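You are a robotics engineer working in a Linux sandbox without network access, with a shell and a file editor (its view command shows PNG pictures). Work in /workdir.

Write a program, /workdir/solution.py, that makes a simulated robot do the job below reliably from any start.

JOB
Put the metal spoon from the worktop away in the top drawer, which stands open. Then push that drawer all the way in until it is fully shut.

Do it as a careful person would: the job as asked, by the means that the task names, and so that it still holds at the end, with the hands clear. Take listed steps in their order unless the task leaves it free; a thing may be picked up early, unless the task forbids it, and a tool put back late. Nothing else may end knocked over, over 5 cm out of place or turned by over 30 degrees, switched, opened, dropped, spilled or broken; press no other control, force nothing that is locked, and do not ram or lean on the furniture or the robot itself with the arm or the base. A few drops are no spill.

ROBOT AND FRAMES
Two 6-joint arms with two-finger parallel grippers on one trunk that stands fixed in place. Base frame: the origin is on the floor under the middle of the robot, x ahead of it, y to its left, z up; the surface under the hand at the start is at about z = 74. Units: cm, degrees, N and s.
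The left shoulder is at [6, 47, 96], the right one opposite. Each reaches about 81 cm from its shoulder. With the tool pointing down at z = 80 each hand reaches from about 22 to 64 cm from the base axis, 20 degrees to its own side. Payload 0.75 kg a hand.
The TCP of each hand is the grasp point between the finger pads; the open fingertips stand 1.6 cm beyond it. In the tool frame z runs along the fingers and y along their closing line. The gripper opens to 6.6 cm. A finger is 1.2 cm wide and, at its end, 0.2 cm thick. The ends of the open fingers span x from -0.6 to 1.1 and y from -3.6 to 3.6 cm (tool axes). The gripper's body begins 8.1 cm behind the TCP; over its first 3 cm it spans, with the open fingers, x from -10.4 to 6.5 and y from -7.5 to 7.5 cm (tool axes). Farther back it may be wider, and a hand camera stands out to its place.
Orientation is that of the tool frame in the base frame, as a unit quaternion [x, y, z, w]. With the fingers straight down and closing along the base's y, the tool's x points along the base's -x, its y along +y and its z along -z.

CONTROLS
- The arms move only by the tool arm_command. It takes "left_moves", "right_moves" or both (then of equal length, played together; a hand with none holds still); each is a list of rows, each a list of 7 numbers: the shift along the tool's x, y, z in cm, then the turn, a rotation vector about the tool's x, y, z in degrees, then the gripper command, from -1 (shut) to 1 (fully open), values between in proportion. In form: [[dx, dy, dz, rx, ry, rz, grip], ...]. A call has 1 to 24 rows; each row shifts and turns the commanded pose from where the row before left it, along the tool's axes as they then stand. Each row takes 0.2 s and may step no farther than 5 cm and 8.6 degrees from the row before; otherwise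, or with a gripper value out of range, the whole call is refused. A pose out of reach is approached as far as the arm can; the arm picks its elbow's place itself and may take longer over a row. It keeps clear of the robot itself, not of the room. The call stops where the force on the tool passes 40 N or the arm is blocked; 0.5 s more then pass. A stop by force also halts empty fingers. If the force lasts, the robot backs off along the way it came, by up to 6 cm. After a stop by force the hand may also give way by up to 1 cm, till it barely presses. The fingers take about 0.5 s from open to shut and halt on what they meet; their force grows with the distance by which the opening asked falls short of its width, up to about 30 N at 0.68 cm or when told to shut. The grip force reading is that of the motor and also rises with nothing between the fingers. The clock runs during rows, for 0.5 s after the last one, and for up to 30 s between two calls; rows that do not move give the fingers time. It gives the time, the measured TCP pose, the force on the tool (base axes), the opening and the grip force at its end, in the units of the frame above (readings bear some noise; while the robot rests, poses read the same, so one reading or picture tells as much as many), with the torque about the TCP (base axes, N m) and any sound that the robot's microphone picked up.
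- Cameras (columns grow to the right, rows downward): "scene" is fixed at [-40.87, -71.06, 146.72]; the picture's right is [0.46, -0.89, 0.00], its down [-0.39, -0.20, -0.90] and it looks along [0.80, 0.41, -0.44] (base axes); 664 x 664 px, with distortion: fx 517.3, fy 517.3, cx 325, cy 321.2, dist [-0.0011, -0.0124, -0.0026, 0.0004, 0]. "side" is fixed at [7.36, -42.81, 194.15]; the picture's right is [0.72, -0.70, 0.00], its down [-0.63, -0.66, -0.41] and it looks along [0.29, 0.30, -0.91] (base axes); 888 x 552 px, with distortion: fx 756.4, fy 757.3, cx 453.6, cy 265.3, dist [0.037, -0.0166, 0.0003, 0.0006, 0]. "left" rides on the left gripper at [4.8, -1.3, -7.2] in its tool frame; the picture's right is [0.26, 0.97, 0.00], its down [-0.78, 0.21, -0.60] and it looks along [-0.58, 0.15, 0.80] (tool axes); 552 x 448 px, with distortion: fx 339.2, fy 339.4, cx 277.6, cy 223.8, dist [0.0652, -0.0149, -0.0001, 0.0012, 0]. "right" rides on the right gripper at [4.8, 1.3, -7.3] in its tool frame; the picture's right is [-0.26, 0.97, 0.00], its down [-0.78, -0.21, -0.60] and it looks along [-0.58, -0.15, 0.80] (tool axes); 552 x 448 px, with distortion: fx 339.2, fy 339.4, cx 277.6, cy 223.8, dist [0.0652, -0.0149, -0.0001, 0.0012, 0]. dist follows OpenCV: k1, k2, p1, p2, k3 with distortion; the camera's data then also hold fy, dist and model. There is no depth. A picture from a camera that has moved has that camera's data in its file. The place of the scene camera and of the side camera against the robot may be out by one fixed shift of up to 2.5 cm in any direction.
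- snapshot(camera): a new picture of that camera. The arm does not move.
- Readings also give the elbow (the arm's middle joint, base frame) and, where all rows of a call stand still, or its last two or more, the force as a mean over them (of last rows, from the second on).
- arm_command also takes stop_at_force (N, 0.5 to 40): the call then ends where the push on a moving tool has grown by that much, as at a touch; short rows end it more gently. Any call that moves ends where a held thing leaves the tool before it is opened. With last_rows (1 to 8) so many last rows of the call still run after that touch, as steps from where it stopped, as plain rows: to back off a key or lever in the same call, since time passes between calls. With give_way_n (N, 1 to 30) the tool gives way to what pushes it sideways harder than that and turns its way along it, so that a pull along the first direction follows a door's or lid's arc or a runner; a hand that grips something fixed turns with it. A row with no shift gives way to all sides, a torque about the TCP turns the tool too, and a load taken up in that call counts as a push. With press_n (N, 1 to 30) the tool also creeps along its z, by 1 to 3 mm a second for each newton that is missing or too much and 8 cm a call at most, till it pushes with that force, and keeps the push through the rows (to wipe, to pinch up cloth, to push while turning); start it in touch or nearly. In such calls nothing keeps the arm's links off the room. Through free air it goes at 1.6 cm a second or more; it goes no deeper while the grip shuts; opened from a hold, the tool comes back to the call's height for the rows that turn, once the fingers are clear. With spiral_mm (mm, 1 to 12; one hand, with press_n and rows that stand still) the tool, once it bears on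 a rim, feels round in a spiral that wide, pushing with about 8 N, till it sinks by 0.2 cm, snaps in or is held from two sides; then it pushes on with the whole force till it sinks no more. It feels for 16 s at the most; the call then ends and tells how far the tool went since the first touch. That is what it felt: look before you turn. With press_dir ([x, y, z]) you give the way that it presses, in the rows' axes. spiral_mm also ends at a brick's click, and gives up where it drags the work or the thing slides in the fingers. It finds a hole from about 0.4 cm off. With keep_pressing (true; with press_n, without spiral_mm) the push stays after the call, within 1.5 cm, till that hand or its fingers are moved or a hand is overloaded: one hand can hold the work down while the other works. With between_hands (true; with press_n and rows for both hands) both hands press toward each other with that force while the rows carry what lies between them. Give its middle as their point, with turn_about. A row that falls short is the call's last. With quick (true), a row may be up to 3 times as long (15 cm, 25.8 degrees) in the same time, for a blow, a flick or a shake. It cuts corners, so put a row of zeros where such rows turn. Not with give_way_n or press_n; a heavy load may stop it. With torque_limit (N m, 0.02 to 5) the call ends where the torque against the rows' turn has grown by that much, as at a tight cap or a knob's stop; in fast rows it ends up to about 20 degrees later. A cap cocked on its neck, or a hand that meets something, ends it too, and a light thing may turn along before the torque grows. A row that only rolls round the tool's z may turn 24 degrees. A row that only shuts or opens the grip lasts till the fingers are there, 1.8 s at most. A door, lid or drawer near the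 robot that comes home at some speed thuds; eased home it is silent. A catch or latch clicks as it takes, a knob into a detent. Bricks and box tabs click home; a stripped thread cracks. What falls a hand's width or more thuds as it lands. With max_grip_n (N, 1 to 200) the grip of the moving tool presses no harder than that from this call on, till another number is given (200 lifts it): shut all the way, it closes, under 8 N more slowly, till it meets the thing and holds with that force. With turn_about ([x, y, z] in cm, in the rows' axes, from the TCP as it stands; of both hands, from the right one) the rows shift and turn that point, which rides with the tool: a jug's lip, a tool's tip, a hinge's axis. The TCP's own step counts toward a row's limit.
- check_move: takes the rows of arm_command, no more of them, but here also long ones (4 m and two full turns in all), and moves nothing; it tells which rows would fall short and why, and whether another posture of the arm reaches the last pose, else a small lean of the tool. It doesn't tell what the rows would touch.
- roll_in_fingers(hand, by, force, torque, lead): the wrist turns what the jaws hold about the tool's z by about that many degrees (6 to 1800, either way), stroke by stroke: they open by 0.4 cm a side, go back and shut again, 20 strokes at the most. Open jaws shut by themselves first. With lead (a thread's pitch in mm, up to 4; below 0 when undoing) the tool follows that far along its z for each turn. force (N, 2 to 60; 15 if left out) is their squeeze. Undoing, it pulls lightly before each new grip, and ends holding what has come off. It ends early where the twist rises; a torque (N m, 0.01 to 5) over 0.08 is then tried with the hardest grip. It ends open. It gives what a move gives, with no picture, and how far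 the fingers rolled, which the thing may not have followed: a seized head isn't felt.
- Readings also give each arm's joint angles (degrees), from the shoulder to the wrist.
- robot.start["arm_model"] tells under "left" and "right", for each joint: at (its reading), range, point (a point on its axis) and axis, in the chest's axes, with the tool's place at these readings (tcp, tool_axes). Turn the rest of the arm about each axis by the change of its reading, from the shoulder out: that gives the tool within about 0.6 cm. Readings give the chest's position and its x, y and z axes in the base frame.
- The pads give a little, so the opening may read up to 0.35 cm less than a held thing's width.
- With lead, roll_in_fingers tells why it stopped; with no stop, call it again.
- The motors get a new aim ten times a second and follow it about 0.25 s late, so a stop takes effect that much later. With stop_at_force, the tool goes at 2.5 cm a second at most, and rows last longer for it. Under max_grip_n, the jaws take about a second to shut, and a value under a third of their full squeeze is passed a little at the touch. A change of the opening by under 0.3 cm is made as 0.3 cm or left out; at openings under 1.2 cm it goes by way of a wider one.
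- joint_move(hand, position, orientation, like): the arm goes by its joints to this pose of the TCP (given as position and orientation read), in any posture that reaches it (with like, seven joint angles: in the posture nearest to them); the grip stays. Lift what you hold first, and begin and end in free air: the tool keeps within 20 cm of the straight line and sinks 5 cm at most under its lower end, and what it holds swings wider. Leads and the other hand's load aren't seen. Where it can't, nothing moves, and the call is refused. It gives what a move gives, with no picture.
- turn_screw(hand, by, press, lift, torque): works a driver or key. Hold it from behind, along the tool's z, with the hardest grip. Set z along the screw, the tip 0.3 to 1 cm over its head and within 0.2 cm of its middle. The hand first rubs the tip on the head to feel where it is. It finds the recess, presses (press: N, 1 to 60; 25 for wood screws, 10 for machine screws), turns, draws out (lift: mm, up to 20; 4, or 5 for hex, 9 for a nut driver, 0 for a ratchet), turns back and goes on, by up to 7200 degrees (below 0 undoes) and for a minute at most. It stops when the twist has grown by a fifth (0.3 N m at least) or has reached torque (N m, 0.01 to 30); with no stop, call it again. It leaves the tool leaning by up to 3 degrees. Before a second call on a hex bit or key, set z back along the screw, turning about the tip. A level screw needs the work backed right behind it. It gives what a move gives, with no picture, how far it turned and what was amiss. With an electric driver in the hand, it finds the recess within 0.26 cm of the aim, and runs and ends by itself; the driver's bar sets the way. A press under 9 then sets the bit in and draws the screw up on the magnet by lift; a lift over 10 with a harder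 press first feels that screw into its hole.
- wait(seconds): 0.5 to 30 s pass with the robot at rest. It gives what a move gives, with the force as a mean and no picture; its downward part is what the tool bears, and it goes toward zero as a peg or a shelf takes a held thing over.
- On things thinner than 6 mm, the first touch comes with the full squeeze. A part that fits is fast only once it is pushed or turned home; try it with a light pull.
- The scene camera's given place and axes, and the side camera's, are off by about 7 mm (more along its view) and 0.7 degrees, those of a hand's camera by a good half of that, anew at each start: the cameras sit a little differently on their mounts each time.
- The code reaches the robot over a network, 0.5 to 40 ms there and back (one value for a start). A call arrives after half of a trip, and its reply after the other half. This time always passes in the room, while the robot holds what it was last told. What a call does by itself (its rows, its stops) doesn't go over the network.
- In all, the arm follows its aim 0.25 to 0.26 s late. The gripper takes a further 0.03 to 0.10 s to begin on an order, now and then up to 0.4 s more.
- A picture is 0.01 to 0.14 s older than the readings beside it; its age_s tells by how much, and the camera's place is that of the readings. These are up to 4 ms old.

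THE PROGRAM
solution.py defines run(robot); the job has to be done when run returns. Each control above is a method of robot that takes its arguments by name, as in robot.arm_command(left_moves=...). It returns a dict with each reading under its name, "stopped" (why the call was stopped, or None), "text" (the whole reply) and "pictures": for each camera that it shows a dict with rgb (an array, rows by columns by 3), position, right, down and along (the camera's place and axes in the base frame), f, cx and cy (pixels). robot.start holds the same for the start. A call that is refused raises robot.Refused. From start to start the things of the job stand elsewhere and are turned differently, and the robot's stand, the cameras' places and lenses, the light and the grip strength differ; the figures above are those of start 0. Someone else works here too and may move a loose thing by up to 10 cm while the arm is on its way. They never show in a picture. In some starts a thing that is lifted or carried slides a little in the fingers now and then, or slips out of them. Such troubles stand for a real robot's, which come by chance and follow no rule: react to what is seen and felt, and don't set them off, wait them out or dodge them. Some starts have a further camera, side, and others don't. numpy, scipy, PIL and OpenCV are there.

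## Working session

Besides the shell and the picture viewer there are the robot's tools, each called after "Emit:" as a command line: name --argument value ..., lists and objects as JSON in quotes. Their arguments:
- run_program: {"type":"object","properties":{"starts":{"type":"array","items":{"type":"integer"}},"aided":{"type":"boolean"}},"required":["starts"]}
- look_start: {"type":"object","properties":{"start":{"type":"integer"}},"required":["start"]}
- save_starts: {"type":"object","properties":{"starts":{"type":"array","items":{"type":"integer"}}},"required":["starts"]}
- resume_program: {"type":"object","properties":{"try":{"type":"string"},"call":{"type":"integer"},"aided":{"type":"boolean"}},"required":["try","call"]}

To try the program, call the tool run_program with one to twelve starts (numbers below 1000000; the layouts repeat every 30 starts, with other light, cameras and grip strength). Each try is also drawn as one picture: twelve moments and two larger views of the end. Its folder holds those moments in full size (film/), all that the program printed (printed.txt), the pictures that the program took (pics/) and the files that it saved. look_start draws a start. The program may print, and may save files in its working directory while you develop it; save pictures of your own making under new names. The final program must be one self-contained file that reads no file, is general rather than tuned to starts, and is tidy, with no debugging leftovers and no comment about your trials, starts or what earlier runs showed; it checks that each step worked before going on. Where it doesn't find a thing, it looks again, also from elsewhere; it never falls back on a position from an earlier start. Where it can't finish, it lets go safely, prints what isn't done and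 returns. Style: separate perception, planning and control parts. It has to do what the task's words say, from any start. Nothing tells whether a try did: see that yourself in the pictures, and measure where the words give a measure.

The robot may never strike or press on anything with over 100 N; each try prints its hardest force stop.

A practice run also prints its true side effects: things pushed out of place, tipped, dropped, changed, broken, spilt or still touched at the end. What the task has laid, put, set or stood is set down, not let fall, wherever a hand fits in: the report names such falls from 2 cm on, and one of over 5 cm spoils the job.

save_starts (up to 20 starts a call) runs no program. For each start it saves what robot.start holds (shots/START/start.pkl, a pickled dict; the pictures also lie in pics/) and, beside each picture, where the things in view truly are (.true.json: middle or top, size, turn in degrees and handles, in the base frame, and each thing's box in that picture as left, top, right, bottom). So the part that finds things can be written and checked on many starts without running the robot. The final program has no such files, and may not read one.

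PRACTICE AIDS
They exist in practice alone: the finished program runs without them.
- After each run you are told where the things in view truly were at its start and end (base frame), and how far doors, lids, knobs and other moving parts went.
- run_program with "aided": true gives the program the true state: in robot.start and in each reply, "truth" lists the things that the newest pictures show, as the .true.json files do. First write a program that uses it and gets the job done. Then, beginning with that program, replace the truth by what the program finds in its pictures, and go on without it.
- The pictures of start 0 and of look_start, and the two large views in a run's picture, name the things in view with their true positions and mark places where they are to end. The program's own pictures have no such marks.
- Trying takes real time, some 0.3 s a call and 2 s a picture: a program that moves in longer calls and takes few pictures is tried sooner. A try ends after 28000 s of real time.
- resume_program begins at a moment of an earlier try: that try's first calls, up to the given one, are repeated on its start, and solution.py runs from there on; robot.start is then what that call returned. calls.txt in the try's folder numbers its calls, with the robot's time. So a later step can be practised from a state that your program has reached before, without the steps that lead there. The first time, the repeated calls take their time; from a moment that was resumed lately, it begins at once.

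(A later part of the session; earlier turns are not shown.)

```bash
cd /workdir; ls; ls dev src runs; cat src/00_head.py src/10_geometry.py src/20_views.py src/30_unit.py
```

```text
dev
mont.py
pics
runs
shots
solution.py
src
start0
summ.py
v
dev:
base.py
dims.pkl
dims.py
e1.py
e2.py
mod.py
showrun.py
t1.py
t2.py
t3.py
t4.py
t5.py
tu.py
util.py

runs:
003_start0
004_start1
005_start2
005_start23
005_start9
006_start33
006_start34
006_start36
006_start42
006_start43
006_start48
006_start49
006_start51
006_start54
006_start57

src:
00_head.py
10_geometry.py
20_views.py
30_unit.py
"""Put the metal spoon away in the open top drawer, then push the drawer shut.

Parts: geometry, perception (pictures to places), planning (places to poses),
control (poses to robot calls) and the job that ties them together.
Lengths are in cm, angles in degrees, forces in N.
"""
import copy
from typing import NamedTuple

import cv2
import numpy as np
from scipy import fft, ndimage
from scipy.spatial.transform import Rotation

# ------------------------------------------------------------------ geometry

UP = np.array([0.0, 0.0, 1.0])

# The sink unit in its own frame: u runs inward from the worktop's front edge,
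# v to the left from the top drawer's middle, z up from the floor.
WORKTOP_Z, WORKTOP_UNDER_Z, WORKTOP_END_V = 91.0, 88.1, 30.3
SINK_U, SINK_V = 9.2, -40.6
FRONT_U, FRONT_BACK_U, FRONT_HALF = 3.7, 5.5, 27.5
FRONT_TOP_Z, FRONT_FOOT_Z = 87.9, 73.6
BOX_U, BOX_HALF, BOX_OUTER_HALF = 6.9, 23.0, 24.5
BOX_TOP_Z, BOX_FLOOR_Z = 85.0, 76.8
BAR_U, BAR_HALF, TOP_BAR_Z, SECOND_BAR_Z = 0.3, 9.0, 80.5, 65.9
FULL_TRAVEL = 47.5

# The spoon in its own frame: x runs from its middle toward the bowl.
SPOON_HALF = 9.45
BOWL_X, BOWL_AXES, BOWL_RIM_Z = 6.4, (3.05, 1.95), 1.65
HANDLE_X = (-9.45, -7.5, -5.0, -2.6, 0.0, 3.3)
HANDLE_HALF = (0.62, 0.65, 0.6, 0.52, 0.42, 0.33)
HANDLE_Z = (0.35, 0.15, 0.4, 0.85, 1.3, 1.65)


def level(heading):
    """Level unit vector(s) at the given heading(s)."""
    angle = np.radians(heading)
    return np.stack([np.cos(angle), np.sin(angle), np.zeros_like(angle)], -1)


def bearing(vector):
    return np.degrees(np.arctan2(vector[1], vector[0]))


def wrap(angle, period=360):
    return (angle + period / 2) % period - period / 2


def level_axes(heading):
    """Rows: ahead, left and up at the given heading."""
    return np.array([level(heading), level(heading + 90), UP])


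def normalised(vectors):
    return vectors / np.linalg.norm(vectors, axis=-1, keepdims=True)


def at_height(point, z):
    return np.array([point[0], point[1], z])


class Unit(NamedTuple):
    """Where the sink unit stands, and how far its top drawer is out."""
    origin: np.ndarray
    heading: float
    opening: float

    def to_base(self, u, v, z):
        return self.origin + np.array([u, v, z]) @ level_axes(self.heading)

    def to_local(self, points):
        return (points - self.origin) @ level_axes(self.heading).T


class Spoon(NamedTuple):
    """A sighting: the middle on the surface below, the way to the bowl."""
    middle: np.ndarray
    heading: float
    score: float

    def point(self, x):
        return self.middle + x * level(self.heading)


# --------------------------------------------------------- perception: views

class View:
    """One picture with its camera, and how far that camera's pose may be out."""

    def __init__(self, name, picture):
        self.on_hand = name in ("left", "right")
        self.turn_error, self.shift_error = (3.0, 0.6) if self.on_hand else (0.6, 1.6)
        self.rgb = np.ascontiguousarray(picture["rgb"], np.uint8)
        self.position = np.array(picture["position"], float)
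        self.axes = np.array([picture[k] for k in ("right", "down", "along")], float)
        self.focal = np.array([picture["f"], picture.get("fy", picture["f"])], float)
        self.centre = np.array([picture["cx"], picture["cy"]], float)
        self.dist = np.array(picture.get("dist", np.zeros(5)), float)
        self.gray = cv2.cvtColor(self.rgb, cv2.COLOR_RGB2GRAY).astype(np.float32)
        self.clear = self._not_robot()

    def _not_robot(self):
        """The robot is the only thing in the room that is both dark and broad."""
        smooth = cv2.GaussianBlur(self.gray, (0, 0), 1.0)
        dark = (smooth < 0.45 * np.percentile(smooth, 85)).astype(np.uint8)
        broad = cv2.morphologyEx(dark, cv2.MORPH_OPEN, disc(11 if self.on_hand else 4))
        tips = dark & cv2.dilate(broad, disc(16 if self.on_hand else 6))
        return cv2.dilate(tips, disc(4 if self.on_hand else 2)) == 0

    def moved(self, turn, shift):
        view = copy.copy(self)
        view.axes = self.axes @ turn.T
        view.position = self.position + shift
        return view

    def project(self, points):
        local = (points - self.position) @ self.axes.T
        flat = local[..., :2] / np.maximum(local[..., 2:], 1e-3)
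        x, y = flat[..., 0], flat[..., 1]
        k1, k2, p1, p2, k3 = self.dist
        r2 = np.minimum(x * x + y * y, 1.5)
        gain = 1 + r2 * (k1 + r2 * (k2 + r2 * k3))
        bent = np.stack([x * gain + 2 * p1 * x * y + p2 * (r2 + 2 * x * x),
                         y * gain + 2 * p2 * x * y + p1 * (r2 + 2 * y * y)], -1)
        return np.where(local[..., 2:] > 1, bent * self.focal + self.centre, -1e3)

    def rays(self, pixels):
        flat = ((pixels - self.centre) / self.focal).reshape(-1, 1, 2)
        flat = cv2.undistortPoints(flat, np.eye(3), self.dist).reshape(pixels.shape)
        return normalised(np.concatenate([flat, np.ones_like(flat[..., :1])], -1) @ self.axes)

    def straight_edges(self):
        """The rays to both ends of each straight edge that is not the robot's."""
        gray = cv2.GaussianBlur(self.gray, (0, 0), 0.6)
        gray = np.clip(gray * 160 / max(np.percentile(gray, 75), 1), 0, 255).astype(np.uint8)
        found = cv2.createLineSegmentDetector(cv2.LSD_REFINE_STD, 0.8, 0.6, 1.0).detect(gray)[0]
        if found is None:
            return np.zeros((0, 2, 3))
        ends = found.reshape(-1, 2, 2).astype(float)
        column, row = ends.mean(1).T
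        clear = ndimage.map_coordinates(self.clear, [row, column], order=0, mode="nearest")
        keep = clear & (np.linalg.norm(ends[:, 1] - ends[:, 0], axis=1) > 12)
        return self.rays(ends)[keep]


def disc(radius):
    return cv2.getStructuringElement(cv2.MORPH_ELLIPSE, (2 * radius + 1,) * 2)


# ------------------------------------------------- perception: the sink unit

class Edge(NamedTuple):
    """A level edge of the unit, running along u (axis 0) or v (axis 1)."""
    axis: int
    offset: float
    z: float
    start: float
    end: float
    slides: bool


UNIT_EDGES = [
    Edge(1, 0, WORKTOP_Z, -50, WORKTOP_END_V, False),
    Edge(1, 0, WORKTOP_UNDER_Z, -50, WORKTOP_END_V, False),
    Edge(0, WORKTOP_END_V, WORKTOP_Z, 0, 45, False),
    Edge(0, SINK_V, WORKTOP_Z, SINK_U + 2, 45, False),
    Edge(1, SINK_U, WORKTOP_Z, SINK_V - 25, SINK_V - 2, False),
    Edge(1, FRONT_U, FRONT_FOOT_Z, -50, -FRONT_HALF, False),
    Edge(1, BAR_U, SECOND_BAR_Z, -BAR_HALF, BAR_HALF, False),
    Edge(1, BAR_U, TOP_BAR_Z, -BAR_HALF, BAR_HALF, True),
    Edge(1, FRONT_U, FRONT_TOP_Z, -FRONT_HALF, FRONT_HALF, True),
    Edge(1, FRONT_BACK_U, FRONT_TOP_Z, -FRONT_HALF, FRONT_HALF, True),
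    Edge(1, FRONT_U, FRONT_FOOT_Z, -FRONT_HALF, FRONT_HALF, True),
    Edge(1, BOX_U, BOX_TOP_Z, -BOX_HALF, BOX_HALF, True),
    Edge(1, BOX_U, BOX_FLOOR_Z, -BOX_HALF, BOX_HALF, True),
] + [Edge(0, side * half, z, BOX_U, BOX_U + 28, True) for side in (-1, 1) for half, z in
     ((BOX_OUTER_HALF, BOX_TOP_Z), (BOX_HALF, BOX_TOP_Z), (BOX_HALF, BOX_FLOOR_Z))]


def misalignment(edges, directions):
    """Angle by which each edge misses the vanishing point of each direction."""
    normals = normalised(np.cross(edges[:, 0], edges[:, 1]))
    middles = normalised(edges.sum(1))
    sine = np.abs(directions @ normals.T) / np.sqrt(1.0001 - (directions @ middles.T) ** 2)
    return np.degrees(sine)


def squareness(edges, frames, tolerance):
    """Share of all edge length that runs along the axes of each frame."""
    length = np.linalg.norm(edges[:, 0] - edges[:, 1], axis=1)
    miss = misalignment(edges, frames).min(-2)
    return np.exp(-0.5 * (miss / tolerance) ** 2) @ length / (length.sum() + 1.0)


def square_up(view, edges, heading):
    """The turn of the camera that sets the room's edges square to the heading."""
    axes, best = level_axes(heading), np.zeros(3)
    steps = np.stack(np.meshgrid(*[np.arange(-6, 7)] * 3), -1).reshape(-1, 3)
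    span = np.array([1, 1, 1]) * view.turn_error / 2
    for step, tolerance in ((span, 1.3), (span / 5, 0.6)):
        turns = best + steps * step
        frames = axes @ Rotation.from_rotvec(turns, degrees=True).as_matrix()
        prior = 0.006 * ((turns / view.turn_error) ** 2).sum(1)
        best = turns[np.argmax(squareness(edges, frames, tolerance) - prior)]
    return Rotation.from_rotvec(best, degrees=True)


def likely_headings(views, edges):
    """Headings for a unit that faces the robot, from the room's main directions."""
    angles = np.arange(0, 90, 0.5)
    frames = np.array([level_axes(a) for a in angles])
    votes = sum(squareness(e, frames, 1 + v.turn_error / 1.5) for v, e in zip(views, edges))
    peaks = np.flatnonzero(votes == ndimage.maximum_filter1d(votes, 41, mode="wrap"))
    peaks = peaks[np.argsort(-votes[peaks])[:2]]
    return [h for a in angles[peaks] for h in a + np.arange(-180, 91, 90) if abs(h) < 100]


def edge_support(position, edges, heading, us, vs, openings):
    """Length of the unit's edges that a view bears out, per [u, v, opening]."""
    axes = level_axes(heading)
    runs = misalignment(edges, axes[:2]) < 2.5
    below = (edges[..., 2] < -0.15).all(1)
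    step = us[1] - us[0]
    shifts = np.round(openings / step).astype(int)
    grids = (us[0] + step * np.arange(-shifts.max(), len(us)), vs)
    maps = np.zeros((2, len(grids[0]), len(vs)), np.float32)
    for edge in UNIT_EDGES:
        rays = edges[runs[edge.axis] & below]
        ends = (position + rays * (edge.z - position[2]) / rays[..., 2:]) @ axes.T
        along, across = ends[..., edge.axis], ends[..., 1 - edge.axis].mean(1, keepdims=True)
        overlap = (np.minimum(along.max(1, keepdims=True), grids[edge.axis] + edge.end)
                   - np.maximum(along.min(1, keepdims=True), grids[edge.axis] + edge.start))
        near = np.exp(-0.5 * ((across - grids[1 - edge.axis] - edge.offset) / (0.3 + step / 3)) ** 2)
        support = np.minimum(np.maximum(overlap, 0).T @ near, edge.end - edge.start)
        maps[int(edge.slides)] += support.T if edge.axis else support
    rows = np.arange(len(us)) + shifts.max()
    return maps[0][rows][..., None] + maps[1][rows[:, None] - shifts].transpose(0, 2, 1)


def with_play(support, play):
    """Support where the camera may be out by about `play` grid steps."""
    reach = int(np.ceil(2 * play))
    for axis in (0, 1):
        shifted = (np.roll(support, k, axis) * (1 - 0.04 * (k / play) ** 2)
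                   for k in range(-reach, reach + 1))
        support = np.maximum.reduce(list(shifted))
    return support


class UnitFit(NamedTuple):
    unit: Unit
    views: list
    support: float
    rival: float


def fit_unit(views, edges, heading, centre, span, step, openings):
    """Best place of the unit near `centre`, and the views set right against it."""
    turns = [square_up(v, e, heading) for v, e in zip(views, edges)]
    axes = level_axes(heading)
    us, vs = ((axes @ centre)[:2, None] + np.arange(-span, span + step / 2, step))
    each = [edge_support(v.position, e @ t.as_matrix().T, heading, us, vs, openings)
            for v, e, t in zip(views, edges, turns)]
    total = sum(with_play(s, v.shift_error / step) for s, v in zip(each, views))
    i, j, k = np.unravel_index(np.argmax(total), total.shape)
    distance = np.hypot(us[:, None] - us[i], vs - vs[j])
    others = (distance > 6)[..., None] | (np.abs(openings - openings[k]) > 5)

    places, weights = [], []
    for view, support in zip(views, each):
        near = support[..., k] * np.maximum(1 - 0.04 * (distance / view.shift_error) ** 2, 0)
        a, b = np.unravel_index(np.argmax(near), near.shape)
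        places.append(np.array([us[a], vs[b], 0]) @ axes)
        weights.append(near[a, b] ** 2 + 1e-6)
    weights = np.array(weights)
    origin = np.average(places, 0, weights / [v.shift_error ** 2 for v in views])
    twist = np.average([t.as_rotvec(degrees=True)[2] for t in turns], 0,
                       weights / [v.turn_error ** 2 for v in views])
    righted = [v.moved(t.as_matrix(), origin - p) for v, t, p in zip(views, turns, places)]
    unit = Unit(origin, heading - twist, openings[k])
    return UnitFit(unit, righted, total[i, j, k], total[others].max(initial=0))


def find_unit(views):
    """The unit with its drawer out, or None where the views leave doubt."""
    edges = [view.straight_edges() for view in views]
    openings = np.arange(12, FULL_TRAVEL + 1)
    fits = sorted((fit_unit(views, edges, heading, np.array([55.0, 0, 0]), 60, 1.0, openings)
                   for heading in likely_headings(views, edges)), key=lambda fit: -fit.support)
    best = fits[0]
    rival = max([best.rival] + [fit.support for fit in fits[1:]])
    unit = best.unit
    fine = fit_unit(views, edges, unit.heading, unit.origin, 8, 0.5,
                    unit.opening + np.arange(-3, 3.1, 0.5))
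    return fine._replace(support=best.support, rival=rival)
```

```bash
cd /workdir; cat dev/base.py dev/e2.py dev/util.py dev/mod.py dev/showrun.py mont.py
```

```text
import numpy as np, pickle, time
from collections import namedtuple
from scipy.spatial.transform import Rotation
import builtins
_f=open("trace.txt","w")
def print(*a): builtins.print(*a,file=_f,flush=True)
np.set_printoptions(precision=2, suppress=True, linewidth=200)
UP=np.array([0,0,1.])
Pose=namedtuple('Pose','position heading lean')
def level(deg):
    a=np.radians(deg); return np.array([np.cos(a),np.sin(a),0.])
def bearing(v): return np.degrees(np.arctan2(v[1],v[0]))
def wrap(a): return (a+180)%360-180
def axes(pose):
    h=level(pose.heading); R=np.column_stack([-h,np.cross(UP,h),-UP])
    return Rotation.from_rotvec(np.cross(pose.lean,UP),degrees=True).as_matrix()@R
class Arm:
    def __init__(s,robot,side,log):
        s.r=robot; s.side=side; s.grip=1.0; s.last=robot.start; s.log=log; s.truth={}
        s.shoulder=np.array(robot.start['arm_model'][side]['point'][1])+robot.start['chest position']
        s.see(robot.start)
    def see(s,r):
        for t in r.get('truth',[]): s.truth[t['name']]=t
    @property
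    def p(s): return np.array(s.last[s.side+'_position'],float)
    @property
    def R(s): return Rotation.from_quat(s.last[s.side+'_orientation']).as_matrix()
    @property
    def pose(s):
        R=s.R; z=R[:,2]; lean=level(bearing(z))*np.degrees(np.arccos(min(1,-z[2])))
        x=Rotation.from_rotvec(np.cross(UP,lean),degrees=True).apply(R[:,0])
        b=bearing(s.p-20*z-s.shoulder)
        return Pose(s.p,b+wrap(bearing(-x)-b),lean)
    def reach(s,p,heading,lean=np.zeros(3)):
        p=np.array(p,float); out=level(bearing(p-s.shoulder))
        for a in range(0,60):
            q=Pose(p,heading,lean+a*out); w=p-20*axes(q)[:,2]-s.shoulder
            if np.linalg.norm(w)<58: break
        b=bearing(w)
        return q._replace(heading=b+np.clip(wrap(heading-b),-170,170))
    def show(s,tag):
        l=s.last; k=s.side+'_'; s.see(l); q=s.pose
        d=s.truth.get('top sink unit drawer',{}); sp=s.truth.get('spoon',{})
        print(f"{tag:7s} t={l['clock']:.1f} p={s.p} h={q.heading:.0f} ln={q.lean[:2].round(0)} F={l[k+'force']} w={l[k+'gripper_width']} q={np.round(l[k+'joint angles'])[[0,1,3,4,5,6]]} dr={d.get('now')} sp={sp.get('centre')},{sp.get('tilt')}",l['stopped'] or '',*[x for x in l['text'].split('\n') if ':' not in x or not x.startswith(('left','right','chest','clock'))])
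        s.log.append((tag,{a:b for a,b in l.items() if a!='pictures'},{}))
    def rows(s,goals,step=3.0,turn=7.0):
        a=s.pose; out=[]; p,R=s.p,s.R
        for b in goals:
            n=int(max(1,np.ceil(np.linalg.norm(b.position-a.position)/step),np.ceil((abs(b.heading-a.heading)+np.linalg.norm(b.lean-a.lean))/turn)))
            for i in range(1,n+1):
                q=Pose(*(x+(y-x)*i/n for x,y in zip(a,b))); Q=axes(q)
                out.append([*map(float,R.T@(q.position-p)),*map(float,Rotation.from_matrix(R.T@Q).as_rotvec(degrees=True)),s.grip]); p,R=q.position,Q
            a=b
        return out
    def send(s,rows,tag='',**kw):
        for i in range(0,len(rows),24):
            s.last=s.r.arm_command(**{s.side+'_moves':rows[i:i+24]},**kw)
            s.show(tag)
            if s.last['stopped']: break
    def go(s,*goals,step=3.0,tag='go',**kw):
        s.send(s.rows(goals,step),tag,**kw)
    def still(s,n,tag,**kw): s.send([[0,0,0,0,0,0,s.grip]]*n,tag,**kw)
    def snap(s,cam=None,tag=''):
        r=s.r.snapshot(camera=cam or s.side); s.see(r)
        s.log.append(('snap '+tag,{**{a:b for a,b in s.last.items() if a!='pictures'},'truth':list(s.truth.values())},dict(r['pictures'])))
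        return r
def run(robot):
    log=[]
    try: main(robot,log)
    finally: pickle.dump(log,open('log.pkl','wb'))
def main(robot,log):
    a=Arm(robot,'right',log); l=Arm(robot,'left',log); T=a.truth; rng=np.random.default_rng(int(abs(a.p[0])*100))
    d=T['top sink unit drawer']; U=level(-45); V=level(45); O=np.array(d['handles'][0])+U*32; O[2]=0
    W=lambda u,v,z:O+u*U+v*V+z*UP
    l.go(l.reach(l.shoulder+U*25+UP*16,-45),tag='park'); l.snap(tag='park')
    for b,h in ((60,45),(40,40),(15,15),(15,-30)):
        a.go(a.reach(a.shoulder+level(b)*34+UP*23,h),tag='survey'); a.snap(tag='survey')
    a.snap('scene','survey')
    for k in range(3):
        sp=T['spoon']; g=np.array(sp['centre']); h=sp['yaw']
        a.go(a.reach([*(g-level(h)*8)[:2],109]+rng.normal(size=3)*[1.5,1.5,1],h+rng.normal()*6),tag='hover'); a.snap(tag='hover')
        a.go(a.reach([*(g-level(h)*4)[:2],101]+rng.normal(size=3)*[.7,.7,.5],h+rng.normal()*3),tag='mid'); a.snap(tag='mid')
        a.grip=0.3
        q=a.reach([*g[:2],98],h)
        a.go(q._replace(position=np.array([*g[:2],95.5])),step=1.5,tag='low'); a.snap(tag='low')
        if np.linalg.norm(np.array(T['spoon']['centre'])-g)<1: break
        a.grip=1; a.go(a.reach(a.p+8*UP,h),tag='up')
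    press(a)
    a.snap(tag='touch')
    a.send([[0,0,-0.4,0,0,0,a.grip]],'ease')
    a.grip=-1; a.still(3,'close'); a.snap(tag='closed')
    a.go(a.reach(a.p+7*UP,h),step=1.5,tag='lift'); a.snap(tag='held')
    hb=bearing(W(-13.5,-9,0)-a.shoulder)
    a.go(a.reach(W(4,-19,99.5),45),a.reach(W(-13.5,-9,98),45),step=2,tag='carry'); a.snap(tag='held')
    a.go(a.reach(W(-13.5,-9,82),45),step=1.5,tag='lower'); a.snap(tag='held')
    press(a)
    a.snap(tag='held')
    a.grip=0; a.still(3,'open')
    a.go(a.reach(a.p+4*UP,45),step=1,tag='rise')
    a.grip=1
    a.go(a.reach(W(-13.5,-12,90),45),a.reach(W(-13.5,-19,100),45),tag='rise'); a.snap(tag='placed'); a.snap('scene','placed')
    a.grip=-1
    def push(u,z=82.5):
        tilt=np.interp(u,[-24,-6],[25,65])
        return a.reach(W(u,-15,z),HEAD,U*tilt)
    HEAD=45
    print(robot.check_move(right_moves=a.rows([push(-34,98),push(-34),push(-24),push(-15),push(-6),push(3)],30,40))['text'])
    a.go(push(-34,98),tag='front'); a.go(push(-34),step=2,tag='down'); pass
    a.go(push(-24),push(-6),push(-1),step=1,tag='push')
    l.snap(tag='ajar')
    for i in range(4): a.go(push((a.p-O)@U+1.5),step=.3,tag='shut')
    
    a.go(push(-8),step=2,tag='back'); a.grip=1
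    a.go(a.reach(W(-25,-14,104),-25),tag='away'); a.snap(tag='shut'); l.snap(tag='shut'); a.snap('scene','shut')

def press(a):
    for i in range(8):
        z=a.p[2]; a.still(8,'press',press_n=5)
        if z-a.p[2]<0.12: break
import pickle,json,glob,cv2,numpy as np,sys
sys.path.insert(0,'/workdir')
from mont import mont
np.set_printoptions(precision=2, suppress=True, linewidth=200)
def load(n):
    s=pickle.load(open(f'/workdir/shots/{n}/start.pkl','rb')); th={}
    for f in glob.glob(f'/workdir/shots/{n}/pics/*.true.json'):
        for t in json.load(open(f))['things']: th[t['name']]=t
    return s,th
def proj(p,X):
    X=np.asarray(X,float); R=np.array([p['right'],p['down'],p['along']])
    c=(X-p['position'])@R.T; z=np.maximum(c[...,2],1e-3); x=c[...,0]/z; y=c[...,1]/z
    k1,k2,p1,p2,k3=p.get('dist',[0]*5); r=np.minimum(x*x+y*y,2); g=1+k1*r+k2*r*r+k3*r**3
    return np.stack([p['f']*(x*g+2*p1*x*y+p2*(r+2*x*x))+p['cx'],p.get('fy',p['f'])*(y*g+p1*(r+2*y*y)+2*p2*x*y)+p['cy']],-1)
U=np.array([1,-1,0])/2**.5; V=np.array([1,1,0])/2**.5
def cabinet_origin(th):
    h=np.array(th['top sink unit drawer']['handles'][0]); o=h+U*th['top sink unit drawer']['now']; o[2]=0
    return o   # shut handle
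def rect(p,o,z,ur,vr,res):
    u=np.arange(*ur,1/res); v=np.arange(*vr,1/res)[::-1]
    X=o+u[None,:,None]*U+v[:,None,None]*V+[0,0,z]
    m=proj(p,X).astype(np.float32)
    return cv2.remap(p['rgb'][...,::-1],m[...,0],m[...,1],cv2.INTER_CUBIC)
import glob,types,os
os.environ['OMP_NUM_THREADS']='1'
S=types.ModuleType('S'); import sys; sys.modules['S']=S
exec(compile(''.join(open(f).read() for f in sorted(glob.glob('/workdir/src/*.py'))),'src','exec'),S.__dict__)
from util import *
run=sys.argv[1]; sel=sys.argv[2].split(',') if len(sys.argv)>2 else None
log=pickle.load(open(glob.glob(f'/workdir/runs/{run}*/log.pkl')[0],'rb'))
ims=[];lab=[]
for i,(tag,r,P) in enumerate(log):
    for c,p in P.items():
        if sel is None or tag[5:] in sel or str(i) in sel: ims.append(p['rgb'][...,::-1].copy()); lab.append(f'{i} {tag[5:]} {c}')
cols=int(sys.argv[3]) if len(sys.argv)>3 else 6
mont(ims,'/workdir/v/a.png',cols,min(552,1900//cols),lab)
import sys,cv2,numpy as np
def mont(files,out,cols,w,labels=None):
    ims=[]
    for i,f in enumerate(files):
        im=cv2.imread(f) if isinstance(f,str) else f
        s=w/im.shape[1]; im=cv2.resize(im,None,fx=s,fy=s,interpolation=cv2.INTER_AREA)
        cv2.putText(im,str(labels[i]) if labels else str(i),(5,20),0,0.7,(0,0,255),2)
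        ims.append(im)
    h=max(i.shape[0] for i in ims)
    rows=(len(ims)+cols-1)//cols
    M=np.zeros((rows*h,cols*w,3),np.uint8)
    for i,im in enumerate(ims):
        M[i//cols*h:i//cols*h+im.shape[0],i%cols*w:i%cols*w+im.shape[1]]=im[:,:w]
    cv2.imwrite(out,M)
```

```bash
cd /workdir/dev; nproc; free -g | head -2; python showrun.py 006_start48 survey,hover,mid,low,touch,closed,held,placed,shut 5; cat ../runs/006_start48/trace.txt | cut -c1-230
```

```text
2
               total        used        free      shared  buff/cache   available
Mem:               3           0           3           0           0           3
park    t=2.6 p=[ 23.91  29.11 112.08] h=-45 ln=[-0. -1.] F=[7.0, -7.9, 6.3] w=6.61 q=[ 45. -19.  98.   0. 101.  -0.] dr=32.0 sp=[54.2, -43.9, 91.9],0 
survey  t=4.5 p=[ 22.71 -17.62 119.16] h=45 ln=[ 0. -0.] F=[-6.7, -13.2, -15.4] w=6.61 q=[ 61.   2.  62.  -0. 116.  16.] dr=32.0 sp=[54.2, -43.9, 91.9],0 
survey  t=5.8 p=[ 31.96 -24.9  119.2 ] h=41 ln=[-0. -0.] F=[-6.3, -5.3, -8.0] w=6.61 q=[ 40.   3.  61.   0. 117.  -0.] dr=32.0 sp=[54.2, -43.9, 91.9],0 
survey  t=7.4 p=[ 38.98 -38.46 118.69] h=15 ln=[-0.  0.] F=[-13.2, -3.4, -13.8] w=6.61 q=[ 14.   2.  62.   1. 116.  -1.] dr=32.0 sp=[54.2, -43.9, 91.9],0 
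survey  t=9.3 p=[ 39.04 -38.27 119.12] h=-30 ln=[0. 0.] F=[-14.5, -5.4, -15.9] w=6.61 q=[ 15.   2.  61.   0. 116.  45.] dr=32.0 sp=[54.2, -43.9, 91.9],0 
hover   t=12.1 p=[ 54.53 -37.05 107.62] h=-99 ln=[3. 1.] F=[-24.8, -4.5, -12.5] w=6.61 q=[ 12.  28.  47.   0. 102. 111.] dr=32.0 sp=[54.2, -43.9, 91.9],0 
mid     t=13.2 p=[ 54.73 -38.36 101.74] h=-103 ln=[ 0. -0.] F=[7.7, 2.3, 6.7] w=6.61 q=[ 10.  28.  58.   0.  94. 113.] dr=32.0 sp=[54.2, -43.9, 91.9],0 
low     t=15.0 p=[ 54.11 -44.01  93.97] h=-102 ln=[-2. -0.] F=[23.5, 1.0, 1.7] w=4.3 q=[  4.  28.  73.   0.  81. 106.] dr=32.0 sp=[54.2, -43.9, 91.9],0 
press   t=17.1 p=[ 54.15 -44.11  92.62] h=-102 ln=[-0.  0.] F=[16.2, 1.5, 8.8] w=4.23 q=[  3.  28.  76.   0.  77. 106.] dr=32.0 sp=[54.2, -43.9, 91.9],0 
press   t=19.3 p=[ 54.19 -44.12  92.62] h=-102 ln=[-0.  0.] F=[15.1, 1.2, 11.1] w=4.34 q=[  3.  28.  76.   0.  76. 105.] dr=32.0 sp=[54.2, -43.9, 91.9],0 
ease    t=20.0 p=[ 54.18 -44.12  92.62] h=-102 ln=[-0.  0.] F=[7.9, 0.7, 4.2] w=4.3 q=[  3.  28.  76.   0.  76. 105.] dr=32.0 sp=[54.2, -43.9, 91.9],0 
close   t=21.5 p=[ 54.12 -44.11  92.63] h=-102 ln=[-0.  0.] F=[9.8, 0.3, 4.0] w=0.45 q=[  3.  28.  76.   0.  76. 105.] dr=32.0 sp=[54.2, -43.9, 91.9],1 
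lift    t=23.1 p=[ 54.03 -44.16  98.1 ] h=-102 ln=[-2. -0.] F=[-1.8, 0.4, -9.0] w=0.45 q=[  3.  27.  67.   0.  88. 105.] dr=32.0 sp=[54.1, -43.9, 97.3],1 
carry   t=28.4 p=[ 50.75 -25.41 100.87] h=45 ln=[3. 0.] F=[-9.0, -5.1, 0.1] w=0.45 q=[ 26.  27.  62.  -1.  89. -19.] dr=32.0 sp=[50.7, -25.5, 100.1],3 
carry   t=30.8 p=[46.74 -9.49 99.07] h=45 ln=[6. 3.] F=[-17.1, -17.6, -8.5] w=0.45 q=[43. 38. 47. -2. 89. -2.] dr=32.0 sp=[46.7, -9.5, 98.1],6 
lower   t=33.8 p=[46.67 -8.73 82.54] h=45 ln=[1. 1.] F=[3.8, 4.1, 4.3] w=0.45 q=[43. 50. 56. -0. 73. -2.] dr=32.0 sp=[46.6, -8.9, 81.6],3 
press   t=35.9 p=[46.73 -8.65 80.11] h=45 ln=[1. 1.] F=[5.0, 3.6, 5.3] w=0.45 q=[43. 52. 57. -0. 70. -2.] dr=32.0 sp=[46.6, -8.8, 79.2],3 
press   t=38.0 p=[46.81 -8.55 78.59] h=45 ln=[1. 1.] F=[-6.9, -5.6, 10.3] w=0.45 q=[43. 53. 58. -0. 68. -2.] dr=32.0 sp=[46.7, -8.7, 77.7],2 
press   t=40.1 p=[46.81 -8.56 78.59] h=45 ln=[1. 1.] F=[5.1, 5.2, 9.0] w=0.45 q=[43. 53. 58.  0. 68. -2.] dr=32.0 sp=[46.7, -8.7, 77.7],2 
open    t=41.5 p=[47.37 -9.16 78.66] h=45 ln=[1. 1.] F=[10.0, 5.2, 11.0] w=3.18 q=[43. 53. 58. -1. 68. -2.] dr=32.29 sp=[46.7, -8.7, 77.7],17 
rise    t=42.8 p=[46.3  -9.2  80.17] h=45 ln=[-2. -1.] F=[-6.7, -7.5, -5.3] w=3.25 q=[43. 53. 55.  0. 75. -2.] dr=32.29 sp=[46.7, -8.7, 77.7],17 
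rise    t=45.1 p=[ 39.68 -16.   100.32] h=45 ln=[1. 1.] F=[14.7, 13.3, 3.6] w=6.54 q=[43. 19. 74.  0. 86. -3.] dr=32.29 sp=[46.7, -8.7, 77.7],17 
every row is in reach
front   t=47.1 p=[27.77  0.55 99.  ] h=45 ln=[ 21. -12.] F=[-6.9, -25.8, -7.5] w=0.0 q=[ 74.  39.  47. -23.  98.  26.] dr=32.29 sp=[46.7, -8.7, 77.7],17 
down    t=49.4 p=[27.91  1.17 83.07] h=45 ln=[ 18. -18.] F=[-2.3, -3.9, 3.6] w=0.0 q=[ 74.  53.  53. -22.  87.  32.] dr=32.29 sp=[46.7, -8.7, 77.7],17 
push    t=54.7 p=[ 43.64 -14.59  81.98] h=45 ln=[ 38. -37.] F=[0.3, 7.4, 0.9] w=0.0 q=[ 59.  49.  77. -52.  79.  36.] dr=14.43 sp=[59.4, -21.4, 77.7],17 
push    t=57.3 p=[ 50.76 -21.87  81.55] h=46 ln=[ 46. -46.] F=[5.7, 15.0, -2.9] w=0.0 q=[ 50.  52.  80. -68.  77.  39.] dr=4.24 sp=[66.6, -28.6, 77.7],17 
shut    t=59.0 p=[ 51.53 -22.89  81.46] h=46 ln=[ 46. -46.] F=[9.7, 20.1, -10.5] w=0.0 q=[ 48.  51.  81. -69.  76.  39.] dr=2.95 sp=[67.5, -29.5, 77.7],17 
shut    t=61.1 p=[ 52.95 -24.6   82.41] h=45 ln=[ 45. -46.] F=[9.8, 11.0, -9.3] w=0.0 q=[ 46.  50.  81. -69.  75.  38.] dr=0.0 sp=[69.7, -31.7, 77.7],17  heard: click
shut    t=62.9 p=[ 53.71 -24.92  82.47] h=45 ln=[ 46. -46.] F=[-1.5, 9.0, -5.4] w=0.0 q=[ 45.  50.  81. -70.  74.  38.] dr=-0.0 sp=[69.7, -31.7, 77.7],17 
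shut    t=64.6 p=[ 53.92 -24.74  82.42] h=46 ln=[ 46. -45.] F=[-22.9, 6.2, -0.5] w=0.0 q=[ 45.  50.  81. -71.  73.  38.] dr=-0.0 sp=[69.7, -31.7, 77.7],17 
back    t=66.3 p=[ 48.21 -19.51  82.67] h=44 ln=[ 44. -45.] F=[-4.0, -6.8, -3.6] w=0.0 q=[ 53.  50.  80. -63.  79.  39.] dr=-0.0 sp=[69.7, -31.7, 77.7],17 
away    t=70.6 p=[ 34.61  -4.54 104.77] h=-25 ln=[2. 2.] F=[-11.8, -16.2, -10.6] w=6.58 q=[56. 31. 47. -0. 98. 81.] dr=-0.0 sp=[69.7, -31.7, 77.7],17 
```

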